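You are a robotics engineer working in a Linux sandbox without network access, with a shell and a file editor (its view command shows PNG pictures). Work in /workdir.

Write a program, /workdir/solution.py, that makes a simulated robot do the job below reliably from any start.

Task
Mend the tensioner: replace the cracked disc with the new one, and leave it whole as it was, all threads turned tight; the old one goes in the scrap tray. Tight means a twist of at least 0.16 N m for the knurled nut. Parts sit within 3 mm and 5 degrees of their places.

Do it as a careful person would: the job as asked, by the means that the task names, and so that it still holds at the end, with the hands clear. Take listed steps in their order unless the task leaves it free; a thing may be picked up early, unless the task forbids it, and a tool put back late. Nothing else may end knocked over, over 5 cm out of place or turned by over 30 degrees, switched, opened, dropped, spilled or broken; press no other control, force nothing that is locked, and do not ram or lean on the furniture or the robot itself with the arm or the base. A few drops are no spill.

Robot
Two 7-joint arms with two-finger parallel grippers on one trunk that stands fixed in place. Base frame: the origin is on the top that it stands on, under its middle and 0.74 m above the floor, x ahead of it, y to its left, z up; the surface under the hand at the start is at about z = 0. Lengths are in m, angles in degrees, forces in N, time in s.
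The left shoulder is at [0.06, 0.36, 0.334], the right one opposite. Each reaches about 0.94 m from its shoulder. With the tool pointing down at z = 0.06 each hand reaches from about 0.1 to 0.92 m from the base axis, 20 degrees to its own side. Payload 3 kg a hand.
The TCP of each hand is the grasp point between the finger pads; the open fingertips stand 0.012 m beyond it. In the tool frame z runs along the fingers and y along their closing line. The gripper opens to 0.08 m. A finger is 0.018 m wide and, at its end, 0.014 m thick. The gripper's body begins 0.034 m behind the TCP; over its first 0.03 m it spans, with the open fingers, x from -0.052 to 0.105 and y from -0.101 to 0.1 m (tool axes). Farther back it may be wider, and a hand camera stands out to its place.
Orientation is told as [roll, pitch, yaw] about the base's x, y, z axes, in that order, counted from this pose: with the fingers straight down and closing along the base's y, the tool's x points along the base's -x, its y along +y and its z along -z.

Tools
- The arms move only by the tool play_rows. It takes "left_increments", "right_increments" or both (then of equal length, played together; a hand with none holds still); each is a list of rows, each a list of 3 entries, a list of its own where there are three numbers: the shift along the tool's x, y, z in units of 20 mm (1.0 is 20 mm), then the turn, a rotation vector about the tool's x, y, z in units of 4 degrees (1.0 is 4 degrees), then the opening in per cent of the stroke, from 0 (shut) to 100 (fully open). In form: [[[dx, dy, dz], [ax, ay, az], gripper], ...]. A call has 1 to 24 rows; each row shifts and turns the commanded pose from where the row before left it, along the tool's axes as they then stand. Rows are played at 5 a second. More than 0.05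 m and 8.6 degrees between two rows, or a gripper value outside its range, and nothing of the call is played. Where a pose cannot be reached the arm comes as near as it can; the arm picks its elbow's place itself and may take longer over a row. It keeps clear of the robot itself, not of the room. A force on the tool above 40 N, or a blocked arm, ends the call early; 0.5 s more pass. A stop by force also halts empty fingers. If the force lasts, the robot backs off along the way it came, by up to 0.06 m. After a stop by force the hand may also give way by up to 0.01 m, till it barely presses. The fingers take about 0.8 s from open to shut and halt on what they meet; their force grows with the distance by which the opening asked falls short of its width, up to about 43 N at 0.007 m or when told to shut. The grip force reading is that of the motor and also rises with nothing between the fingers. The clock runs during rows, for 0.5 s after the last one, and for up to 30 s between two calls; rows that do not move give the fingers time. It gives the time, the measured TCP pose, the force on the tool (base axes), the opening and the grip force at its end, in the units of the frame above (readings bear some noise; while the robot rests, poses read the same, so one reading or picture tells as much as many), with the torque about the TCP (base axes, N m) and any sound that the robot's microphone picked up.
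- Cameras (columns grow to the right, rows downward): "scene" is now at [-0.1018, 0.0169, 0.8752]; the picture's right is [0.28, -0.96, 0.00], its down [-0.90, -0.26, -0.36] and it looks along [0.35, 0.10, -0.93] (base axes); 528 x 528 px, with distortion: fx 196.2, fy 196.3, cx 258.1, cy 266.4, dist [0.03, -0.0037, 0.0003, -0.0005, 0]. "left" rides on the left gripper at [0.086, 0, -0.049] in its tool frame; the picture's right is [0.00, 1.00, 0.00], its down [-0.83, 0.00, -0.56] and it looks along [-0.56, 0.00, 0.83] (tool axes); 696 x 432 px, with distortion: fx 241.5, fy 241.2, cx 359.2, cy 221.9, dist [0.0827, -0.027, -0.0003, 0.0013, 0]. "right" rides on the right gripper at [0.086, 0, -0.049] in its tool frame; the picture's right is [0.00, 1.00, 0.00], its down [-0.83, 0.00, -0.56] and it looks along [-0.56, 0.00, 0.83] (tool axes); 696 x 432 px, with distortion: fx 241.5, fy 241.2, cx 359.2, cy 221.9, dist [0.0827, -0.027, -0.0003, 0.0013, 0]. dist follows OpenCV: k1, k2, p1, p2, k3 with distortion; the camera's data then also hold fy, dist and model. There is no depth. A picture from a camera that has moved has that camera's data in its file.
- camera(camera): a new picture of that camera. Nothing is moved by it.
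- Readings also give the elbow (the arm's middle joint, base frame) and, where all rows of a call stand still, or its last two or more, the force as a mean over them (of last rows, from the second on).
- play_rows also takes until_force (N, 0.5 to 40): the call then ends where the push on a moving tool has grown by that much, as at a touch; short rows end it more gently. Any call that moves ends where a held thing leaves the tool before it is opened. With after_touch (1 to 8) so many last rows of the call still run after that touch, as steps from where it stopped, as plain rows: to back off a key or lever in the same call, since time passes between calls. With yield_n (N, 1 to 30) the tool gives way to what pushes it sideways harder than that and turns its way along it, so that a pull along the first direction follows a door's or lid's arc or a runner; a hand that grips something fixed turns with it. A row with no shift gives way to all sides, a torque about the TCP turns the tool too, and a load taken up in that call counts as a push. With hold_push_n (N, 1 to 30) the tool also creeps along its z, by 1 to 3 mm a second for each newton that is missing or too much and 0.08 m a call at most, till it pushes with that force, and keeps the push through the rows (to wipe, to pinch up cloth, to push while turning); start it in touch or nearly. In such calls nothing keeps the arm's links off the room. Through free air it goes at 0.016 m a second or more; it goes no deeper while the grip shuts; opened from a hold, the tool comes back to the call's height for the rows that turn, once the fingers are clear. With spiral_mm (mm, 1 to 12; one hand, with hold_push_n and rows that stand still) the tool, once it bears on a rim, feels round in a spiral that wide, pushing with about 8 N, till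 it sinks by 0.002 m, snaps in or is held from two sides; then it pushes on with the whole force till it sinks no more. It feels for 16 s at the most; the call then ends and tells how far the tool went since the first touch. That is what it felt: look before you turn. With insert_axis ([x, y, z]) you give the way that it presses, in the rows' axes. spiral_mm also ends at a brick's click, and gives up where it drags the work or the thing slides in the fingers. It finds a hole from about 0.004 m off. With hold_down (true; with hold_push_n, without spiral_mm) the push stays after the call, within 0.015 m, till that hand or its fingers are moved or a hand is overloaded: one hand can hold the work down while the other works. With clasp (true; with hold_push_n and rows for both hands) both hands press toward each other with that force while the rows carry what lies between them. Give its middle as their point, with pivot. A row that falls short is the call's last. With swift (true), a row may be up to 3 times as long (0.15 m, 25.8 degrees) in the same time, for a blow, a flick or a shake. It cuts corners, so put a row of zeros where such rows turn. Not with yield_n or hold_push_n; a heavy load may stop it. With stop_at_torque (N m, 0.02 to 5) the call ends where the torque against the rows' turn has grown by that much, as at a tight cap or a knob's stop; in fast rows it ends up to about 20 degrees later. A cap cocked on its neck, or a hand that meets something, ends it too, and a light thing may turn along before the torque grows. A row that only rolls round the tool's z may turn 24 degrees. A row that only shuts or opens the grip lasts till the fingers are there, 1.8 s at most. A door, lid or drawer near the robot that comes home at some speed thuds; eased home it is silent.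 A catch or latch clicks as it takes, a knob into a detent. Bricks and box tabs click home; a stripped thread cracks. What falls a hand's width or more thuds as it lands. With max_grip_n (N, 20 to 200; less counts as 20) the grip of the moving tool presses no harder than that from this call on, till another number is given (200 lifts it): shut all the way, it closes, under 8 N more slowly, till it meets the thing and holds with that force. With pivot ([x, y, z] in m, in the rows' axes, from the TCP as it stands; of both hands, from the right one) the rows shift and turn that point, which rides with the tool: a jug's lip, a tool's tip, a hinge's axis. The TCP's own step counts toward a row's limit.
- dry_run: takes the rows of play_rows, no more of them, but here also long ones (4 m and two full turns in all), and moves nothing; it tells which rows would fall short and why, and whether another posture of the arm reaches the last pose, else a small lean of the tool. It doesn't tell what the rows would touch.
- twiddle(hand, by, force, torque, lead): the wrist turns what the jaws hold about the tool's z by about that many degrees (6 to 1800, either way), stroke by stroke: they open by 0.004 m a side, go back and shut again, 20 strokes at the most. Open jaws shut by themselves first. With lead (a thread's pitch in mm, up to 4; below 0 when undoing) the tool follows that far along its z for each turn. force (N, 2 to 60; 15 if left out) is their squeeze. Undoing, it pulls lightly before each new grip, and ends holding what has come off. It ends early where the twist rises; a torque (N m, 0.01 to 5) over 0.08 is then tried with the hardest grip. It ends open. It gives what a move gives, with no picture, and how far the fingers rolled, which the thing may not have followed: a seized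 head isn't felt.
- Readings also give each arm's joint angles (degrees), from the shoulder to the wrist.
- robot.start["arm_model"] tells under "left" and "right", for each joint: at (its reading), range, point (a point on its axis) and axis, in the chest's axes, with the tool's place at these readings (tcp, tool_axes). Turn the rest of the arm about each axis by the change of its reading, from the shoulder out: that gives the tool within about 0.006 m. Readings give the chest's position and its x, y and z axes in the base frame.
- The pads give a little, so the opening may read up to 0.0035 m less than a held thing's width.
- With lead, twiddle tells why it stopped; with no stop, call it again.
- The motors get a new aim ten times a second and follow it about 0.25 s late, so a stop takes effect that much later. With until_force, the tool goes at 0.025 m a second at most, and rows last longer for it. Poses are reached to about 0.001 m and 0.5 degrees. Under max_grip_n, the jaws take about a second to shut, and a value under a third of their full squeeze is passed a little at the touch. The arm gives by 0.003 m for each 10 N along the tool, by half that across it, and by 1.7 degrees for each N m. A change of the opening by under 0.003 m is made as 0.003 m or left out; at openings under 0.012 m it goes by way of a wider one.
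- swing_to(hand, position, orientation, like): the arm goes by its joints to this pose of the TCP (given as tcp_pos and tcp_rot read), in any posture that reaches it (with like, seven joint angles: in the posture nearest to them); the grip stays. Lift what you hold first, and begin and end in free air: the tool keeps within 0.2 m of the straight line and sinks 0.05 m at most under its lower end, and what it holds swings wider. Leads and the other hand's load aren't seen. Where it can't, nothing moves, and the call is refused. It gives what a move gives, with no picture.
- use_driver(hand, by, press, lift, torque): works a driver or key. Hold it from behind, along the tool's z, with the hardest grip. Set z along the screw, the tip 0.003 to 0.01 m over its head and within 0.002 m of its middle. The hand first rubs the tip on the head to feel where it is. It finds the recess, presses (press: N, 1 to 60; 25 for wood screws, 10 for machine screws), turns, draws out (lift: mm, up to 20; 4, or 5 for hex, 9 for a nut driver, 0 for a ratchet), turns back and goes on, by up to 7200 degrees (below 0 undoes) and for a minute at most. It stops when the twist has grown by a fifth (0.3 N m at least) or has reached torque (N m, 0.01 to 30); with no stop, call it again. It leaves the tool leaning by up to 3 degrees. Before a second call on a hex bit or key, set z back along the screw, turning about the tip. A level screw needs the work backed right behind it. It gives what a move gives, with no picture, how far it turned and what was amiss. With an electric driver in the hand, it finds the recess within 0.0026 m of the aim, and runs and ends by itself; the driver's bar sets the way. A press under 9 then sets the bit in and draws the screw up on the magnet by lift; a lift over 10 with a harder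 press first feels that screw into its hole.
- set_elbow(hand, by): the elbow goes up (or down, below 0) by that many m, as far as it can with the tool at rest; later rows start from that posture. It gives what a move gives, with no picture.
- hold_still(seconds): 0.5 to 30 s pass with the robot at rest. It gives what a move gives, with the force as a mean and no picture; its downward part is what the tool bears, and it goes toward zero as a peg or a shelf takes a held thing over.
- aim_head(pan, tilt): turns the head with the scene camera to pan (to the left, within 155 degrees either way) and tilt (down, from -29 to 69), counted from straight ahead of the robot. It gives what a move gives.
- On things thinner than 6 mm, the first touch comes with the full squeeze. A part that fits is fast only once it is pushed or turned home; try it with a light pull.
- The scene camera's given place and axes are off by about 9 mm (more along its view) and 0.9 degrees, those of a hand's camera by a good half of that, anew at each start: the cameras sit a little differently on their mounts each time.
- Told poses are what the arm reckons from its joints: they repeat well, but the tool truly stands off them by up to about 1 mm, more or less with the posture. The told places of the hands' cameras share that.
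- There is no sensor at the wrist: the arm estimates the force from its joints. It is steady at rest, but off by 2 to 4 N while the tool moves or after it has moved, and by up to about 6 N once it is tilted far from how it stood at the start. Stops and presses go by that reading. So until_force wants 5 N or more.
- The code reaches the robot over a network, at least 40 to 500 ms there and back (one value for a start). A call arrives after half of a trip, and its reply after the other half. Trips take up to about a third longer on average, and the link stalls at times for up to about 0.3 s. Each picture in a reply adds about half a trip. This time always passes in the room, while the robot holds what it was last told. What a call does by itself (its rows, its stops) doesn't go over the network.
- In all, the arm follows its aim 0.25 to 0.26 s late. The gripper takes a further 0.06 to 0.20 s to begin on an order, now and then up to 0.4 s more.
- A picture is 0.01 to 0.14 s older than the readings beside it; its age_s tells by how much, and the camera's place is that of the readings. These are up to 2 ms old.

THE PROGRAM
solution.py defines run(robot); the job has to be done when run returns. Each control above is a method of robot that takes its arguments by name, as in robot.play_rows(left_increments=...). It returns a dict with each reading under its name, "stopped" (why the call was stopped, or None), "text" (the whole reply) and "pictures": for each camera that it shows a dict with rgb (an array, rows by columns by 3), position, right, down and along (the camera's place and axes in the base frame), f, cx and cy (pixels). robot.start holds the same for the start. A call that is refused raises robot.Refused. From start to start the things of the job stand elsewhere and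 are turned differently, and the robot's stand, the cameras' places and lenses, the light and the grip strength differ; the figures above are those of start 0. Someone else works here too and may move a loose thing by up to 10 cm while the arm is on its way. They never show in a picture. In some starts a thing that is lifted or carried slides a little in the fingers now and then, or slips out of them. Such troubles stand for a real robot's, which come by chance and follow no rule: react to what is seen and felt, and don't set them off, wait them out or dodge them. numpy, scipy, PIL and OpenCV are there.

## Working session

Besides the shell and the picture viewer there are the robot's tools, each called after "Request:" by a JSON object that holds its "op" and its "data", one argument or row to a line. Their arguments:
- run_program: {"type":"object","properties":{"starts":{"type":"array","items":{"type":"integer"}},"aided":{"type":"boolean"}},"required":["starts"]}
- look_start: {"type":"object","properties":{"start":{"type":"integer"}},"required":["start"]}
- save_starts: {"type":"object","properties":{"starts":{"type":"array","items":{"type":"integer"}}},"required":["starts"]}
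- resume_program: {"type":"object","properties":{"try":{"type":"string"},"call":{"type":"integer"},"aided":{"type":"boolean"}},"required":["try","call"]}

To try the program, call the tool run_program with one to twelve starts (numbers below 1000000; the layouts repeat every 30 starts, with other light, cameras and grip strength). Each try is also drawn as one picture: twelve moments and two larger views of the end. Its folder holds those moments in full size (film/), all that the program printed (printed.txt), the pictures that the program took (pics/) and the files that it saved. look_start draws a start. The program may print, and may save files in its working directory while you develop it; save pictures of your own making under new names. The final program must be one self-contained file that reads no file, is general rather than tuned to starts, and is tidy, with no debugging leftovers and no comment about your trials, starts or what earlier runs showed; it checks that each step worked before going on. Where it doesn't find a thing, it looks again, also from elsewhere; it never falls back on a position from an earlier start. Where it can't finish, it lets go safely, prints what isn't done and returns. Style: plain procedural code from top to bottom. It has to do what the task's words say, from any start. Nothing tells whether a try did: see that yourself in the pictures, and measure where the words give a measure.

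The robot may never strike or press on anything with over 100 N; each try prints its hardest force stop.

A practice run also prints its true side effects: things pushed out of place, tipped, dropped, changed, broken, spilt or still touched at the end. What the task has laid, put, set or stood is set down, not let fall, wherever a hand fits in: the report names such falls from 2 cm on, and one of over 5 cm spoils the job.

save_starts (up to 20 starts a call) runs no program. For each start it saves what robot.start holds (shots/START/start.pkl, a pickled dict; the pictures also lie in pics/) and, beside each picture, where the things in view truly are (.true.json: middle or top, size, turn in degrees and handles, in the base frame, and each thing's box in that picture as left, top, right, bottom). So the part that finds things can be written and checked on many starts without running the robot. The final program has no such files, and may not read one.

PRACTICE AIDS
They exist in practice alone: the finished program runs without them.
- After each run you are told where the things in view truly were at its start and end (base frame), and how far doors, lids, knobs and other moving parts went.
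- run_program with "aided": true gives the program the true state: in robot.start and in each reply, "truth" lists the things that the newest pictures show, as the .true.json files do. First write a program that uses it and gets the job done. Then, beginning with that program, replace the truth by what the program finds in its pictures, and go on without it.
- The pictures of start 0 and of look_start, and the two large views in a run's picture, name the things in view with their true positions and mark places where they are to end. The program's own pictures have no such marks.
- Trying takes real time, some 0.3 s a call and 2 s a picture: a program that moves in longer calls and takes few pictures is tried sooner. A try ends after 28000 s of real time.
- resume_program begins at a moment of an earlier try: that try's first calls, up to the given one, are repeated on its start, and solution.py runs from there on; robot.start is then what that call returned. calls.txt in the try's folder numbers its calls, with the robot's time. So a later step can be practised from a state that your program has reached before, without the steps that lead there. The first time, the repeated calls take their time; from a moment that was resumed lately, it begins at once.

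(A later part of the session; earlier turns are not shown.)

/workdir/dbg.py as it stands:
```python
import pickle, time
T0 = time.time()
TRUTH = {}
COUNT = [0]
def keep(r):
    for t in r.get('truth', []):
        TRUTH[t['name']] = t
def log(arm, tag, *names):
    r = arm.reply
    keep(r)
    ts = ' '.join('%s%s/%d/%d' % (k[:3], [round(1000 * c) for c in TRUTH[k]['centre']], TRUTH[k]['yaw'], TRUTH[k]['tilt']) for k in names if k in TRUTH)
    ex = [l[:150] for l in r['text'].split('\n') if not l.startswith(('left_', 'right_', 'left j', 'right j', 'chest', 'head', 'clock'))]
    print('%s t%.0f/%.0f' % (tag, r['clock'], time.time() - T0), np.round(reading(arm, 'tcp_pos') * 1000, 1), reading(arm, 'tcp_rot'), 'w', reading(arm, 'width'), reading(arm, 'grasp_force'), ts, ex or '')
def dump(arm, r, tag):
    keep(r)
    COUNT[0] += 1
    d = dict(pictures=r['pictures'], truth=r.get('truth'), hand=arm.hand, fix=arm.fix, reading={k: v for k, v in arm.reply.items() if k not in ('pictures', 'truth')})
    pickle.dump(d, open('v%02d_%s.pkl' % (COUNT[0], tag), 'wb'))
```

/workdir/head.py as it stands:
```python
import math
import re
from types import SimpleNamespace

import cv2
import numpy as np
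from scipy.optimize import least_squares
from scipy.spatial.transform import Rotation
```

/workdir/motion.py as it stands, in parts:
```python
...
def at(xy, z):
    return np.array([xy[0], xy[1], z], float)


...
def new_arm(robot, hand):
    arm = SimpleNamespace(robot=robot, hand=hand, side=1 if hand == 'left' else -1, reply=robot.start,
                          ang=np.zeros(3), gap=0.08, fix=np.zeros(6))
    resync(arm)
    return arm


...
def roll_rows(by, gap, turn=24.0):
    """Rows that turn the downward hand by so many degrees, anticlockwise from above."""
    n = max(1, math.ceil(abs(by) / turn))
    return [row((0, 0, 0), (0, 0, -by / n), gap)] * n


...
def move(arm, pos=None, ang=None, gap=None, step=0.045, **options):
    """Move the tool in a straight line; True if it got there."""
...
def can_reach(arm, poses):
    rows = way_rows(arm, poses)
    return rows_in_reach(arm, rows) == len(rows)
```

Request:
{"op": "run_program", "data": {
  "starts": [5,7,9],
  "aided": true
}}

```text
start 5: the program crashed; ended at 148 s after 222 calls; force stops 0; side effects: tensioner plate is still touched; tensioner worn is still touched; picture: runs/014_start5/film.png
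truly, at the start (base frame, m): tensioner base middle [0.114, 0.105, 0.043], turned -88.0 degrees; disc middle [0.199, -0.142, 0.014], turned 85.0 degrees; brass weight middle [0.114, 0.105, 0.064], turned -88.0 degrees; knurled nut middle [0.114, 0.105, 0.081], turned -88.0 degrees; cracked disc middle [0.114, 0.105, 0.05], turned -88.0 degrees; scrap tin top [0.25, 0.262, 0.004], turned -97.0 degrees; tensioner leaflet middle [0.528, 0.149, 0.133], turned -90.0 degrees; scrap tray middle [0.25, 0.262, 0.013], turned -97.0 degrees
truly, at the end (base frame, m): tensioner base middle [0.114, 0.105, 0.043], turned -88.0 degrees; seat plate middle [0.113, 0.105, 0.105], turned -86.0 degrees; disc middle [0.199, -0.142, 0.014], turned 85.0 degrees; brass weight middle [0.352, -0.301, 0.008], turned -88.0 degrees; knurled nut middle [0.27, 0.118, 0.008], turned 105.0 degrees; cracked disc middle [0.114, 0.105, 0.117], turned -87.0 degrees; scrap tin top [0.25, 0.262, 0.004], turned -97.0 degrees; scrap tray middle [0.25, 0.262, 0.013], turned -97.0 degrees; tensioner parts board middle [0.222, -0.141, 0.008], turned -104.0 degrees; tensioner leaflet middle [0.528, 0.149, 0.133], turned -90.0 degrees
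 w 0.0598 0.0 knu[269, 119, 8]/105/0 
yaw 0 clear 1.00
grip t99/299 [268.1 118.4  13.6] [0.1 0.3 0. ] w 0.0268 23.8 knu[269, 118, 8]/105/1 
lifted t101/301 [268.7 118.4 124.6] [0.1 0.3 0. ] w 0.0268 23.6 knu[269, 118, 119]/105/1 
yaw 0 clear 1.00
low t103/309 [269.8 119.3  26.1] [0.  0.3 0. ] w 0.0268 23.5 knu[270, 119, 21]/105/1 
stop t105/312 [269.4 119.   13.6] [0.1 0.3 0. ] w 0.0268 23.0  ["stopped in row 1 (left hand): the force on the tool changed by as much as was asked; the commanded pose now lies on the row's line, as far along as th"]
set t106/316 [269.1 119.9  53.3] [0.  0.3 0. ] w 0.0398 0.0 knu[270, 118, 8]/105/0 
yaw 0 clear 1.00
grip t112/328 [113.7 105.8  71.8] [0.  0.2 0. ] w 0.0335 31.0 bra[114, 105, 64]/-88/0 
lifted t114/333 [114.  105.8 124.8] [0.  0.3 0. ] w 0.0335 31.3 bra[114, 105, 117]/-88/0 
yaw 0 clear 1.00
stop t122/368 [135.7  67.4 124.8] [0.  0.2 0. ] w 0.0335 30.9  ["left hand out of reach, approached as far as the arm can: row 2 (row 2: the arm would meet the robot's body; short by 0.041 m and 0.0 degrees)"]
low t128/377 [ 350.7 -300.5   30.3] [ 0.   0.3 -0.1] w 0.0335 31.6 bra[352, -301, 23]/-88/0 
stop t130/381 [ 350.4 -300.8   15.3] [ 0.   0.3 -0.1] w 0.0337 31.3  ["stopped in row 1 (left hand): the force on the tool changed by as much as was asked; the commanded pose now lies on the row's line, as far along as th"]
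set t132/385 [ 349.7 -299.8   53.5] [ 0.   0.3 -0.1] w 0.0456 0.0 bra[352, -301, 8]/-88/0 
yaw -130 clear 1.00
grip t144/404 [114.  105.6  56.9] [   0.3    0.  -129.8] w 0.0445 23.1 cra[114, 105, 51]/-87/0 
lifted t146/408 [113.7 105.6 122.8] [ 2.000e-01  1.000e-01 -1.298e+02] w 0.0443 23.5 cra[114, 106, 117]/-87/0 
MOVED seat plate [0.114 0.105 0.04 ] [0.113 0.105 0.105] 1 at old_held
Traceback (most recent call last):
  File "solution.py", line 294, in run
    pick(arm, 'old'); set_down(arm, 'old', lambda: cen('scrap tray')[:2], 0.004)
                      ~~~~~~~~^^^^^^^^^^^^^^^^^^^^^^^^^^^^^^^^^^^^^^^^^^^^^^^^^^
  File "solution.py", line 209, in set_down
    travel(arm, xy, best_yaw(arm, at(xy, floor + g), 2 * r + 0.012, n))
                    ~~~~~~~~^^^^^^^^^^^^^^^^^^^^^^^^^^^^^^^^^^^^^^^^^^
  File "solution.py", line 171, in best_yaw
    raise RuntimeError('no yaw')
RuntimeError: no yaw

start 7: the program crashed; ended at 136 s after 131 calls; force stops 1, the hardest at 40 N; side effects: tensioner worn is still touched; picture: runs/014_start7/film.png
truly, at the start (base frame, m): tensioner base middle [0.336, 0.068, 0.043], turned -136.0 degrees; disc middle [0.298, -0.068, 0.014], turned -174.0 degrees; brass weight middle [0.336, 0.068, 0.064], turned -136.0 degrees; knurled nut middle [0.336, 0.068, 0.081], turned -136.0 degrees; cracked disc middle [0.336, 0.068, 0.05], turned -136.0 degrees; scrap tin top [0.298, 0.297, 0.004], turned -80.0 degrees; tensioner leaflet middle [0.542, 0.124, 0.133], turned -88.0 degrees; scrap tray middle [0.298, 0.297, 0.013], turned -80.0 degrees
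truly, at the end (base frame, m): tensioner base middle [0.336, 0.068, 0.043], turned -136.0 degrees; seat plate middle [0.336, 0.068, 0.04], turned -136.0 degrees; disc middle [0.298, -0.068, 0.014], turned -174.0 degrees; brass weight middle [0.189, 0.058, 0.008], turned -135.0 degrees; knurled nut middle [0.229, 0.159, 0.008], turned 45.0 degrees; cracked disc middle [0.336, 0.068, 0.116], turned -136.0 degrees; scrap tin top [0.298, 0.297, 0.004], turned -80.0 degrees; tensioner leaflet middle [0.542, 0.124, 0.133], turned -88.0 degrees; tensioner parts board middle [0.286, -0.121, 0.008], turned -87.0 degrees; scrap tray middle [0.298, 0.297, 0.013], turned -80.0 degrees
d by as much as was asked; the commanded pose now lies on the row's line, as far along as th"]
set t104/345 [229.8 159.1  53.9] [ 0.   0.2 -0.1] w 0.0395 0.1 knu[229, 159, 8]/45/0 
yaw 0 clear 1.00
stop t106/347 [309.9  91.1 124.7] [ 0.   0.1 -0.2] w 0.0467 0.1  ["left hand out of reach, approached as far as the arm can: row 4 (row 4: the arm would meet the robot's body; short by 0.035 m and 0.0 degrees)"]
grip t110/353 [336.1  67.9  72.5] [ 0.   0.1 -0.1] w 0.0327 29.8 bra[336, 68, 64]/-136/0 
lifted t111/358 [335.   68.  125.6] [ 0.   0.1 -0.1] w 0.0327 29.4 bra[335, 68, 117]/-136/0 
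yaw 0 clear 1.00
LOST t113/362 [189.6  60.  125.1] [ 0.  -0.4 -0.1] w 0.0327 29.4 bra[190, 60, 116]/-136/0 
after loss t115/365 [189.8  59.8 124.9] [ 0.  -0.3  0.3] w 0.0597 0.0 bra[184, 60, 8]/-135/0 
yaw 0 clear 1.00
grip t120/374 [184.4  59.2  16.2] [-0.1 -0.3  0.3] w 0.0327 29.4 bra[184, 59, 8]/-135/0 
lifted t122/376 [183.8  60.1 124.5] [ 0.  -0.2  0.3] w 0.0327 29.6 bra[183, 60, 116]/-135/1 
yaw 0 clear 1.00
low t124/383 [190.2  59.5  27.6] [-0.1 -0.3  0.4] w 0.0327 28.8 bra[190, 59, 20]/-135/1 
stop t125/385 [189.5  59.5  16.2] [ 0.  -0.3  0.3] w 0.0327 29.7  ['stops so far: 1, the hardest at 40 N', 'stopped in row 1 (left hand): the force on the tool passed its limit at 40 N (the readings are from after the stop); the commanded pose is now the mea']
set t127/388 [189.6  59.3  56.3] [-0.1 -0.2  0.3] w 0.0456 0.1 bra[189, 58, 8]/-135/0 ['stops so far: 1, the hardest at 40 N']
yaw 0 clear 1.00
grip t133/398 [336.5  68.   59.5] [0.1 0.  0.2] w 0.0441 25.2 cra[336, 68, 51]/-136/0 ['stops so far: 1, the hardest at 40 N']
lifted t134/401 [335.2  68.2 125. ] [0.1 0.  0.1] w 0.0441 25.5 cra[335, 68, 116]/-136/0 ['stops so far: 1, the hardest at 40 N']
Traceback (most recent call last):
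  File "solution.py", line 294, in run
    pick(arm, 'old'); set_down(arm, 'old', lambda: cen('scrap tray')[:2], 0.004)
                      ~~~~~~~~^^^^^^^^^^^^^^^^^^^^^^^^^^^^^^^^^^^^^^^^^^^^^^^^^^
  File "solution.py", line 209, in set_down
    travel(arm, xy, best_yaw(arm, at(xy, floor + g), 2 * r + 0.012, n))
                    ~~~~~~~~^^^^^^^^^^^^^^^^^^^^^^^^^^^^^^^^^^^^^^^^^^
  File "solution.py", line 171, in best_yaw
    raise RuntimeError('no yaw')
RuntimeError: no yaw

start 9: the program ran to its end; ended at 330 s after 275 calls; force stops 1, the hardest at 67 N; side effects: none; picture: runs/014_start9/film.png
truly, at the start (base frame, m): tensioner base middle [0.132, -0.062, 0.043], turned -80.0 degrees; disc middle [0.258, -0.182, 0.014], turned -57.0 degrees; brass weight middle [0.132, -0.062, 0.064], turned -80.0 degrees; knurled nut middle [0.132, -0.062, 0.081], turned -80.0 degrees; cracked disc middle [0.132, -0.062, 0.05], turned -80.0 degrees; scrap tin top [0.237, 0.143, 0.004], turned -98.0 degrees; tensioner leaflet middle [0.481, 0.028, 0.133], turned -81.0 degrees; tensioner parts board middle [0.227, -0.255, 0.008], turned -87.0 degrees
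truly, at the end (base frame, m): tensioner base middle [0.131, -0.067, 0.043], turned -103.0 degrees; seat plate middle [0.131, -0.067, 0.039], turned -100.0 degrees; disc middle [0.131, -0.067, 0.05], turned -120.0 degrees; brass weight middle [0.131, -0.067, 0.064], turned -91.0 degrees; knurled nut middle [0.131, -0.067, 0.081], turned -39.0 degrees; cracked disc middle [0.237, 0.143, 0.01], turned -106.0 degrees; scrap tin top [0.237, 0.143, 0.004], turned -98.0 degrees; tensioner parts board middle [0.227, -0.255, 0.008], turned -87.0 degrees; scrap tray middle [0.237, 0.143, 0.013], turned -98.0 degrees; tensioner leaflet middle [0.481, 0.028, 0.133], turned -81.0 degrees
7] [ 0.1 -0.2  0.1] w 0.0266 43.4  ['stops so far: 1, the hardest at 67 N', "stopped in row 1 (right hand): the force on the tool changed by as much as was asked; the commanded pose now lies on the row's line, as far along as t"]
pressed t245/654 [131.3 -67.3  93.7] [ 0.1 -0.2  0.1] w 0.0266 43.4 knu[131, -67, 88]/-15/0 ['stops so far: 1, the hardest at 67 N', "stopped in row 1 (right hand): the force on the tool changed by as much as was asked; the commanded pose now lies on the row's line, as far along as t"]
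fitted t248/661 [131.6 -67.3 125.4] [ 0.2 -0.2  0.1] w 0.0396 0.1 knu[131, -67, 88]/-15/0 ['stops so far: 1, the hardest at 67 N']
stroke t255/683 [131.2 -67.3  94.1] [  0.1  -0.1 -60. ] w 0.0266 26.7 knu[131, -67, 88]/105/0 ten[131, -67, 43]/-79/0 ['stops so far: 1, the hardest at 67 N']
stroke t261/705 [131.4 -67.   92.8] [  0.1   0.1 -60.3] w 0.0266 26.8 knu[131, -67, 87]/-135/0 ten[131, -67, 43]/-79/0 ['stops so far: 1, the hardest at 67 N']
stroke t267/732 [131.6 -67.6  92.2] [  0.    0.  -60.4] w 0.0266 26.5 knu[131, -67, 86]/-15/0 ten[131, -67, 43]/-79/0 ['stops so far: 1, the hardest at 67 N']
stroke t274/756 [131.3 -67.4  91.4] [  0.   -0.1 -60.2] w 0.0266 26.4 knu[131, -67, 85]/105/0 ten[131, -67, 43]/-79/0 ['stops so far: 1, the hardest at 67 N']
stroke t280/781 [131.6 -67.3  90.8] [  0.    0.  -60.3] w 0.0266 26.3 knu[131, -67, 84]/-136/0 ten[131, -67, 43]/-79/0 ['stops so far: 1, the hardest at 67 N']
stroke t286/809 [131.6 -67.3  90.5] [  0.1  -0.1 -60.2] w 0.0266 26.4 knu[131, -67, 83]/-16/0 ten[131, -67, 43]/-79/0 ['stops so far: 1, the hardest at 67 N']
stroke t293/836 [131.6 -67.2  89.3] [  0.1  -0.1 -60.3] w 0.0266 26.1 knu[131, -67, 83]/104/0 ten[131, -67, 43]/-79/0 ['stops so far: 1, the hardest at 67 N']
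stroke t299/862 [131.5 -67.4  88.5] [  0.   -0.1 -60.5] w 0.0266 26.6 knu[131, -67, 82]/-136/0 ten[131, -67, 43]/-79/0 ['stops so far: 1, the hardest at 67 N']
stroke t306/887 [131.6 -67.5  87.9] [  0.1  -0.1 -59.6] w 0.0266 26.1 knu[131, -67, 81]/-14/0 ten[131, -67, 43]/-79/0 ['stops so far: 1, the hardest at 67 N']
stroke t312/914 [131.2 -67.8  85.9] [  0.2   0.1 -59.7] w 0.027 26.5 knu[131, -67, 81]/-40/0 ten[131, -67, 43]/-103/0 ['stops so far: 1, the hardest at 67 N']
twiddle t328/964 [130.7 -67.5  87.1] [-0.1 -0.3 90.6] w 0.0433 0.0 knu[131, -67, 81]/-39/0 ten[131, -67, 43]/-103/0 ['stops so far: 1, the hardest at 67 N', 'fingers rolled: 11.0', 'strokes: 2', 'stopped: the twist at the wrist rose to the torque asked for']
```

```bash
cd /workdir; f() { grep -v '^stroke\|^yaw' $1/printed.txt | sed "s/'stops so far[^']*',\?//; s/the commanded pose.*//" | cut -c1-210; }; f runs/014_start5 | head -16; echo; f runs/014_start7 | head -6; echo; f runs/014_start9 | head -48
```

```text
overview t10/13 [238.9  53.2 330.5] [ 0.1 19.9 -0.2] w 0.08 0.0  
range [np.float64(-190.0), np.float64(80.0)]
stop t19/29 [ 94.2 103.5 125.1] [ 1.000e-01 -2.000e-01 -1.799e+02] w 0.041 0.1  ['left hand out of reach, approached as far as the arm can: row 1 (row 1: joint 4 at its end (1 is at the shoulder); short by 0.01
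lifted t88/278 [113.5 104.7 124.9] [ 0.1 -0.3 59.9] w 0.0268 19.5 knu[113, 104, 119]/165/0 
LOST t91/286 [270.1 119.3 124.8] [0.  0.3 0. ] w 0.0268 19.8 knu[269, 119, 119]/105/0 
after loss t93/290 [269.9 119.3 124.8] [0.  0.3 0. ] w 0.0598 0.0 knu[269, 119, 8]/105/0 
grip t99/299 [268.1 118.4  13.6] [0.1 0.3 0. ] w 0.0268 23.8 knu[269, 118, 8]/105/1 
lifted t101/301 [268.7 118.4 124.6] [0.1 0.3 0. ] w 0.0268 23.6 knu[269, 118, 119]/105/1 
low t103/309 [269.8 119.3  26.1] [0.  0.3 0. ] w 0.0268 23.5 knu[270, 119, 21]/105/1 
stop t105/312 [269.4 119.   13.6] [0.1 0.3 0. ] w 0.0268 23.0  ["stopped in row 1 (left hand): the force on the tool changed by as much as was asked; 
set t106/316 [269.1 119.9  53.3] [0.  0.3 0. ] w 0.0398 0.0 knu[270, 118, 8]/105/0 
grip t112/328 [113.7 105.8  71.8] [0.  0.2 0. ] w 0.0335 31.0 bra[114, 105, 64]/-88/0 
lifted t114/333 [114.  105.8 124.8] [0.  0.3 0. ] w 0.0335 31.3 bra[114, 105, 117]/-88/0 
stop t122/368 [135.7  67.4 124.8] [0.  0.2 0. ] w 0.0335 30.9  ["left hand out of reach, approached as far as the arm can: row 2 (row 2: the arm would meet the robot's body; short by 0.041 m and 0.0 degrees)"]
low t128/377 [ 350.7 -300.5   30.3] [ 0.   0.3 -0.1] w 0.0335 31.6 bra[352, -301, 23]/-88/0 
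stop t130/381 [ 350.4 -300.8   15.3] [ 0.   0.3 -0.1] w 0.0337 31.3  ["stopped in row 1 (left hand): the force on the tool changed by as much as was asked; 

overview t10/13 [239.5  33.2 329.9] [ 0. 20.  0.] w 0.0802 0.1  
range [np.float64(-190.0), np.float64(110.0)]
lifted t86/304 [335.7  67.9 124.6] [ 0.1  0.  60. ] w 0.027 20.8 knu[335, 68, 119]/106/0 
LOST t90/316 [229.3 159.6 124.2] [ 0.   0.1 -0.2] w 0.027 21.0 knu[229, 159, 119]/46/0 
after loss t92/320 [229.4 159.4 124.5] [ 0.   0.2 -0.2] w 0.0597 0.0 knu[229, 159, 8]/46/0 
grip t97/327 [229.2 158.5  14.1] [ 0.   0.2 -0.1] w 0.0266 33.4 knu[229, 158, 8]/46/0 

overview t11/15 [241.2 -30.4 329.7] [-0.4 19.7 -0.4] w 0.0799 0.1  
range [np.float64(-70.0), np.float64(190.0)]
lifted t91/298 [132.5 -62.1 124.6] [  0.    0.2 179.8] w 0.0266 26.3 knu[132, -62, 120]/165/0 
LOST t94/306 [290.9 -59.7 125.3] [-0.1 -0.2 -0.1] w 0.0266 26.6 knu[291, -60, 120]/-15/0 
after loss t96/311 [290.7 -59.8 125.2] [-0.1 -0.2 -0.1] w 0.0596 0.3 knu[291, -60, 8]/-15/0 
grip t102/321 [291.3 -59.6  13.8] [-0.1 -0.2 -0.1] w 0.0266 43.7 knu[291, -60, 8]/-15/0 
lifted t104/326 [291.1 -59.9 124.3] [-0.1 -0.2 -0.1] w 0.0266 43.2 knu[291, -60, 118]/-15/0 
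low t106/332 [290.4 -60.2  25.7] [ 0.  -0.2 -0.2] w 0.0266 43.1 knu[290, -60, 20]/-15/0 
stop t108/335 [290.5 -59.4  13.8] [-0.1 -0.2 -0.1] w 0.0266 43.1  ["stopped in row 1 (right hand): the force on the tool changed by as much as was asked; 
set t110/338 [290.7 -60.2  54.2] [-0.1 -0.2 -0.2] w 0.0396 0.1 knu[290, -60, 8]/-15/0 
grip t115/351 [133.  -62.3  72.5] [0.  0.1 0. ] w 0.0329 43.5 bra[133, -62, 64]/-80/0 
stop t117/355 [133.1 -62.8 124.6] [0.3 0.  0. ] w 0.0274 0.0  ['stopped in row 5 (right hand): the held thing left the tool; 
lifted t117/355 [133.1 -62.8 124.6] [0.3 0.  0. ] w 0.0274 0.0 bra[132, -62, 64]/-80/0 ['stopped in row 5 (right hand): the held thing left the tool; 
LOST t117/356 [133.1 -62.8 124.6] [0.3 0.  0. ] w 0.0274 0.0 bra[132, -62, 64]/-80/0 ['stopped in row 5 (right hand): the held thing left the tool; 
grip t123/368 [133.2 -62.2  72.5] [0.  0.1 0. ] w 0.0329 43.8 bra[133, -62, 64]/-79/0 
lifted t124/373 [132.2 -61.9 125.2] [-0.1  0.2  0. ] w 0.0326 42.6 bra[132, -62, 117]/-78/0 
LOST t126/377 [310.6  -0.5 124.9] [0.  0.1 0. ] w 0.0326 42.5 bra[311, 0, 117]/-78/0 
after loss t128/381 [309.8  -0.8 125. ] [ 0.   0.  -0.1] w 0.0596 0.0 bra[306, -2, 8]/-78/0 
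grip t133/387 [305.9  -2.9  15.4] [ -0.1   0.1 -10.1] w 0.0333 43.2 bra[306, -3, 8]/-79/0 
lifted t134/390 [305.6  -2.7 125.2] [ -0.1   0.1 -10.1] w 0.0329 42.8 bra[306, -3, 118]/-81/0 
low t137/395 [ 3.11e+02 -2.00e-01  2.77e+01] [-0.1  0.1 -0.2] w 0.0329 42.2 bra[311, 0, 21]/-71/0 
stop t138/397 [ 3.108e+02 -1.000e-01  1.460e+01] [-0.1  0.1 -0.2] w 0.0326 41.3  ["stopped in row 1 (right hand): the force on the tool changed by as much as was asked; 
set t140/400 [310.3  -0.7  55.3] [-0.1  0.1 -0.2] w 0.0455 0.0 bra[310, 0, 8]/-76/0 
grip t146/409 [131.9 -63.1  60. ] [-0.1 -0.2 -9.8] w 0.044 43.1 cra[132, -63, 51]/-81/0 
stop t148/413 [131.1 -62.8 124.9] [ 0.1 -0.2 -9.8] w 0.0392 0.0  ['stopped in row 6 (right hand): the held thing left the tool; 
lifted t148/413 [131.1 -62.8 124.9] [ 0.1 -0.2 -9.8] w 0.0392 0.0 cra[133, -63, 51]/-81/0 ['stopped in row 6 (right hand): the held thing left the tool; 
LOST t148/413 [131.1 -62.8 124.9] [ 0.1 -0.2 -9.8] w 0.0392 0.0 cra[133, -63, 51]/-81/0 ['stopped in row 6 (right hand): the held thing left the tool; 
grip t154/423 [133.2 -63.4  59.7] [ -0.1  -0.2 -19.8] w 0.0448 43.2 cra[132, -63, 51]/-82/0 
lifted t156/427 [132.9 -62.9 125.7] [ -0.1  -0.2 -19.8] w 0.0448 43.6 cra[132, -63, 116]/-82/0 
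LOST t158/431 [236.6 142.4 124.6] [0.1 0.1 0. ] w 0.0448 41.8 cra[236, 143, 115]/-67/0 
after loss t160/435 [236.6 142.5 125.8] [0.1 0.  0. ] w 0.0596 0.1 cra[244, 159, 10]/-67/0 
grip t166/446 [244.1 158.9  19.4] [ 0.1  0.  39.9] w 0.0437 42.5 cra[244, 159, 10]/-67/0 
lifted t167/450 [243.6 158.6 126.2] [ 0.1  0.  40. ] w 0.0437 43.0 cra[244, 159, 116]/-67/0 
low t170/459 [237.8 142.4  31.2] [0.  0.  0.2] w 0.0437 42.8 cra[238, 143, 21]/-106/0 
stop t171/464 [237.5 142.8  19. ] [0.  0.  0.2] w 0.0437 43.2  ["stopped in row 1 (right hand): the force on the tool changed by as much as was asked; 
set t173/469 [237.  142.7  59.2] [0.1 0.  0.2] w 0.0577 0.0 cra[237, 143, 10]/-106/0 
grip t182/483 [ 256.2 -182.1   22.7] [0.000e+00 1.000e-01 1.097e+02] w 0.0437 42.7 dis[256, -182, 14]/-56/0 
lifted t183/486 [ 255.9 -182.3  125.5] [  0.    0.  109.7] w 0.0437 42.4 dis[256, -183, 117]/-56/0 
stop t187/497 [132.9 -64.1 125.4] [ 0.1  0.  60.9] w 0.0437 42.7  ["right hand out of reach, approached as far as the arm can: row 7 (row 7: the arm would meet the robot's body; short by 0.003 m and 1.0 degrees
over post t187/498 [132.9 -64.1 125.4] [ 0.1  0.  60.9] w 0.0437 42.7 dis[132, -64, 116]/-105/0 ten[132, -62, 43]/-80/0 ["right hand out of reach, approached as far as the arm can: row 7 (row 7: the arm would m
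stop t193/514 [132.7 -61.9  59.1] [ 0.1 -0.1 60.6] w 0.0437 43.3  ["stopped in row 2 (right hand): the force on the tool changed by as much as was asked; 
pressed t193/514 [132.7 -61.9  59.1] [ 0.1 -0.1 60.6] w 0.0437 43.3 dis[132, -63, 51]/-105/0 ["stopped in row 2 (right hand): the force on the tool changed by as much as was asked; 
fitted t195/518 [132.5 -62.3 125.1] [ 0.1 -0.2 60.6] w 0.0577 0.0 dis[132, -63, 51]/-105/0 
MOVED brass weight [0.31  0.    0.008] [ 0.347 -0.051  0.008] 0 at weight_hover
grip t206/538 [347.2 -51.2  16.3] [-0.1  0.2 10.2] w 0.0333 43.5 bra[347, -51, 8]/-75/0 
lifted t207/541 [346.2 -51.  125. ] [-0.2  0.2 10.1] w 0.0333 44.0 bra[347, -51, 117]/-75/0 
LOST t209/547 [132.1 -62.3 125.2] [-0.3  0.1  0.2] w 0.0329 42.0 bra[132, -62, 117]/-81/0 
after loss t211/552 [132.1 -62.3 125.4] [-0.2  0.   0.2] w 0.0599 0.0 bra[133, -63, 64]/-81/0 
```

```bash
cd /workdir; grep -n '67 N' runs/014_start9/printed.txt | head -1 | cut -c1-330; grep -B3 -m1 '67 N' runs/014_start9/printed.txt | cut -c1-120 | head -3
cat head.py dbg.py motion.py > solution.py; cat >> solution.py <<'EOF'

def run(robot):
    arms = [new_arm(robot, h) for h in ('left', 'right')]
    for arm in arms:
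        move(arm, at(arm.pos, 0.35), [0, 0, 0])
    for arm in sorted(arms, key=lambda a: -a.side * a.pos[1]):
        move(arm, [0.42, arm.side * 0.56, 0.35])
    arm = arms[1]
    move(arm, [0.36, 0, 0.3], gap=0.058)
    print(robot.dry_run(right_increments=roll_rows(-200, 0.05, 20)))
    for p in [(0.114, 0.105, 0.059), (0.132, 0.062, 0.059), (0.172, 0.104, 0.059), (0.132, -0.062, 0.059), (0.172, -0.104, 0.059), (0.114, -0.105, 0.059), (0.2, 0.0, 0.059), (0.3, 0.11, 0.059), (0.42, 0, 0.059), (0.3, 0.36, 0.018), (0.2, 0.3, 0.018), (0.4, 0.4, 0.018), (0.3, -0.19, 0.018), (0.33, -0.21, 0.018), (0.38, -0.3, 0.018)]:
        t = time.time(); out = ''
        for y in range(-90, 271, 30):
            out += '+' if can_reach(arm, [((0.36, 0, 0.3), [0, 0, y]), (at(p, 0.125), [0, 0, y]), (p, [0, 0, y])]) else '.'
        print(p, 'r %.3f' % math.hypot(p[0] - 0.06, p[1] + 0.36), out, '%.1f' % (time.time() - t))
    move(arm); log(arm, 'end')
EOF
```

```text
84:stop t224/598 [131.6 -62.7  68.4] [ 0.   0.  -0.6] w 0.0326 40.8  ['the right tool went since the first touch: [-0.0002, -0.0009, -0.0017]', 'stops so far: 1, the hardest at 67 N', 'stopped in row 2 (right hand): the force on the tool passed its limit at 67 N (the readings are from after the stop); the commanded pose is now t
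over post t218/570 [131.7 -62.  124.6] [-0.2  0.   0.2] w 0.0329 43.9 bra[132, -62, 117]/-81/0 ten[132, -62, 43]/-80/0 
stop t221/578 [131.7 -62.2  76.2] [-0.1  0.  -0.2] w 0.0329 42.1  ["stopped in row 1 (right hand): the force on the tool
pressed t221/578 [131.7 -62.2  76.2] [-0.1  0.  -0.2] w 0.0329 42.1 bra[132, -62, 70]/-77/0 ["stopped in row 1 (right ha
```

Request:
{"op": "run_program", "data": {
  "starts": [5],
  "aided": true
}}

```text
start 5: the program ran to its end; ended at 29 s after 202 calls; force stops 0; side effects: none; picture: runs/015_start5/film.png
truly, at the start (base frame, m): tensioner base middle [0.114, 0.105, 0.043], turned -88.0 degrees; disc middle [0.199, -0.142, 0.014], turned 85.0 degrees; brass weight middle [0.114, 0.105, 0.064], turned -88.0 degrees; knurled nut middle [0.114, 0.105, 0.081], turned -88.0 degrees; cracked disc middle [0.114, 0.105, 0.05], turned -88.0 degrees; scrap tin top [0.25, 0.262, 0.004], turned -97.0 degrees; tensioner leaflet middle [0.528, 0.149, 0.133], turned -90.0 degrees; scrap tray middle [0.25, 0.262, 0.013], turned -97.0 degrees
truly, at the end (base frame, m): tensioner base middle [0.114, 0.105, 0.043], turned -88.0 degrees; disc middle [0.199, -0.142, 0.014], turned 85.0 degrees; brass weight middle [0.114, 0.105, 0.064], turned -88.0 degrees; knurled nut middle [0.114, 0.105, 0.081], turned -88.0 degrees; cracked disc middle [0.114, 0.105, 0.05], turned -88.0 degrees; scrap tin top [0.25, 0.262, 0.004], turned -97.0 degrees; tensioner leaflet middle [0.528, 0.149, 0.133], turned -90.0 degrees; tensioner parts board middle [0.222, -0.141, 0.008], turned -104.0 degrees; scrap tray middle [0.25, 0.262, 0.013], turned -97.0 degrees
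{'stopped': None, 'text': "right hand would fall short: row 6, 7, 8, 9, 10 (row 6: the arm would meet the robot's body; short by 0.0 m and 9.0 degrees; another posture of the arm reaches the last pose)", 'right hand would fall short': "row 6, 7, 8, 9, 10 (row 6: the arm would meet the robot's body; short by 0.0 m and 9.0 degrees; another posture of the arm reaches the last pose)", 'truth': [{'name': 'tensioner base', 'centre': [0.114, 0.105, 0.043], 'size': [0.14, 0.09, 0.087], 'yaw': -88.0, 'tilt': 0, 'foot_top_z': [0.0, 0.087]}, {'name': 'disc', 'centre': [0.199, -0.142, 0.014], 'size': [0.046, 0.046, 0.011], 'yaw': 85.0, 'tilt': 0, 'foot_top_z': [0.008, 0.019]}, {'name': 'brass weight', 'centre': [0.114, 0.105, 0.064], 'size': [0.034, 0.034, 0.016], 'yaw': -88.0, 'tilt': 0, 'foot_top_z': [0.056, 0.072]}, {'name': 'knurled nut', 'centre': [0.114, 0.105, 0.081], 'size': [0.028, 0.028, 0.016], 'yaw': -88.0, 'tilt': 0, 'foot_top_z': [0.073, 0.089]}, {'name': 'cracked disc', 'centre': [0.114, 0.105, 0.05], 'size': [0.046, 0.046, 0.011], 'yaw': -88.0, 'tilt': 0, 'foot_top_z': [0.045, 0.056]}, {'name': 'scrap tin', 'top': [0.25, 0.262, 0.004], 'size': [0.124, 0.104], 'yaw': -97.0}, {'name': 'tensioner leaflet', 'centre': [0.528, 0.149, 0.133], 'size': [0.42, 0.193, 0.265], 'yaw': -90.0, 'tilt': 0, 'foot_top_z': [0.0, 0.265]}, {'name': 'tensioner parts board', 'centre': [0.222, -0.141, 0.008], 'size': [0.17, 0.17, 0.016], 'yaw': -104.0, 'tilt': 0, 'foot_top_z': [0.0, 0.016]}, {'name': 'scrap tray', 'centre': [0.25, 0.262, 0.013], 'size': [0.13, 0.11, 0.025], 'yaw': -97.0, 'tilt': 0, 'foot_top_z': [0.0, 0.025]}], 'pictures': {}}
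(0.114, 0.105, 0.059) r 0.468 ..++++++++++. 4.2
(0.132, 0.062, 0.059) r 0.428 ..++++++++++. 4.6
(0.172, 0.104, 0.059) r 0.477 .++++++++++++ 2.9
(0.132, -0.062, 0.059) r 0.307 .++++++++++++ 3.4
(0.172, -0.104, 0.059) r 0.279 ++++++++++... 8.9
(0.114, -0.105, 0.059) r 0.261 ++++++++++++. 3.6
(0.2, 0.0, 0.059) r 0.386 +++++++++++++ 3.5
(0.3, 0.11, 0.059) r 0.528 ++++++++++++. 3.5
(0.42, 0, 0.059) r 0.509 +++++++++++++ 2.6
(0.3, 0.36, 0.018) r 0.759 ..++++++++++. 10.1
(0.2, 0.3, 0.018) r 0.675 ............. 9.9
(0.4, 0.4, 0.018) r 0.833 ............. 10.5
(0.3, -0.19, 0.018) r 0.294 ++++++++++++. 4.7
(0.33, -0.21, 0.018) r 0.309 +++++++++++.. 4.8
(0.38, -0.3, 0.018) r 0.326 +++++++++++++ 4.2
end t29/97 [360.3   0.4 299.9] [0. 0. 0.] w 0.058 0.1
```

```bash
cd /workdir && ls && cat head.py dbg.py motion.py
```

```text
__pycache__
aided.py
dbg.py
head.py
lib0.py
lib1.py
motion.py
pics
runs
shots
solution.py
start0
tmp
vis0.py
zoom.py
import math
import re
from types import SimpleNamespace

import cv2
import numpy as np
from scipy.optimize import least_squares
from scipy.spatial.transform import Rotation
import pickle, time
T0 = time.time()
TRUTH = {}
COUNT = [0]
def keep(r):
    for t in r.get('truth', []):
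        TRUTH[t['name']] = t
def log(arm, tag, *names):
    r = arm.reply
    keep(r)
    ts = ' '.join('%s%s/%d/%d' % (k[:3], [round(1000 * c) for c in TRUTH[k]['centre']], TRUTH[k]['yaw'], TRUTH[k]['tilt']) for k in names if k in TRUTH)
    ex = [l[:150] for l in r['text'].split('\n') if not l.startswith(('left_', 'right_', 'left j', 'right j', 'chest', 'head', 'clock'))]
    print('%s t%.0f/%.0f' % (tag, r['clock'], time.time() - T0), np.round(reading(arm, 'tcp_pos') * 1000, 1), reading(arm, 'tcp_rot'), 'w', reading(arm, 'width'), reading(arm, 'grasp_force'), ts, ex or '')
def dump(arm, r, tag):
    keep(r)
    COUNT[0] += 1
    d = dict(pictures=r['pictures'], truth=r.get('truth'), hand=arm.hand, fix=arm.fix, reading={k: v for k, v in arm.reply.items() if k not in ('pictures', 'truth')})
    pickle.dump(d, open('v%02d_%s.pkl' % (COUNT[0], tag), 'wb'))
# ---------------------------------------------------------------- moving an arm

def axes(angles):
    return Rotation.from_euler('xyz', angles, degrees=True).as_matrix() @ np.diag([-1.0, 1.0, -1.0])


def at(xy, z):
    return np.array([xy[0], xy[1], z], float)


def reading(arm, name):
    return np.array(arm.reply[arm.hand + '_' + name], float)


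def resync(arm):
    """Take the measured pose as the commanded one, keeping count of the wrist's turn."""
    roll, pitch, yaw = reading(arm, 'tcp_rot')
    arm.pos = reading(arm, 'tcp_pos')
    arm.ang = np.array([roll, pitch, arm.ang[2] + (yaw - arm.ang[2] + 180) % 360 - 180])


def new_arm(robot, hand):
    arm = SimpleNamespace(robot=robot, hand=hand, side=1 if hand == 'left' else -1, reply=robot.start,
                          ang=np.zeros(3), gap=0.08, fix=np.zeros(6))
    resync(arm)
    return arm


def row(shift, turn, gap):
    return [[float(v) / 0.02 for v in shift], [float(v) / 4 for v in turn], float(gap) / 0.0008]


def line_rows(pos0, ang0, pos1, ang1, gap, step=0.045, turn=8.0):
    n = max(1, math.ceil(np.linalg.norm(pos1 - pos0) / step), math.ceil(np.linalg.norm(ang1 - ang0) / turn))
    frames = [axes(ang0 + (ang1 - ang0) * i / n) for i in range(n + 1)]
    return [row(a.T @ (pos1 - pos0) / n, Rotation.from_matrix(a.T @ b).as_rotvec(degrees=True), gap)
            for a, b in zip(frames, frames[1:])]


def roll_rows(by, gap, turn=24.0):
    """Rows that turn the downward hand by so many degrees, anticlockwise from above."""
    n = max(1, math.ceil(abs(by) / turn))
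    return [row((0, 0, 0), (0, 0, -by / n), gap)] * n


def play(arm, rows, **options):
    """Play rows; True if all of them were carried out."""
    for i in range(0, len(rows), 24):
        arm.reply = arm.robot.play_rows(**{arm.hand + '_increments': rows[i:i + 24]}, **options)
        if arm.reply['stopped'] or 'out of reach' in arm.reply['text']:
            log(arm, 'stop')  # DEBUG
            return False
    return True


def move(arm, pos=None, ang=None, gap=None, step=0.045, **options):
    """Move the tool in a straight line; True if it got there."""
    pos = arm.pos if pos is None else np.array(pos, float)
    ang = arm.ang if ang is None else np.array(ang, float)
    arm.gap = arm.gap if gap is None else gap
    if play(arm, line_rows(arm.pos, arm.ang, pos, ang, arm.gap, step), **options):
        arm.pos, arm.ang = pos, ang
        return True
    arm.ang = (arm.ang + ang) / 2
    resync(arm)
    return False


def roll_to(arm, yaw):
    by = yaw - arm.ang[2]
    if abs(by) < 1 or play(arm, roll_rows(by, arm.gap)):
        arm.ang = arm.ang + [0, 0, by if abs(by) >= 1 else 0]
        return True
    arm.ang = arm.ang + [0, 0, by / 2]
    resync(arm)
    return False


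def rows_in_reach(arm, rows):
    """How many of the rows, from the first on, the arm could follow."""
    text = arm.robot.dry_run(**{arm.hand + '_increments': rows})['text']
    short = re.search(r'fall short: row (\d+)', text)
    return int(short.group(1)) - 1 if short else len(rows)


def way_rows(arm, poses):
    """Long rows, for a dry run, from the present pose through the given ones."""
    rows, pos, ang = [], arm.pos, arm.ang
    for p, a in poses:
        p, a = np.array(p, float), np.array(a, float)
        rows += line_rows(pos, ang, p, a, arm.gap, 0.3, 60.0)
        pos, ang = p, a
    return rows


def can_reach(arm, poses):
    rows = way_rows(arm, poses)
    return rows_in_reach(arm, rows) == len(rows)
```

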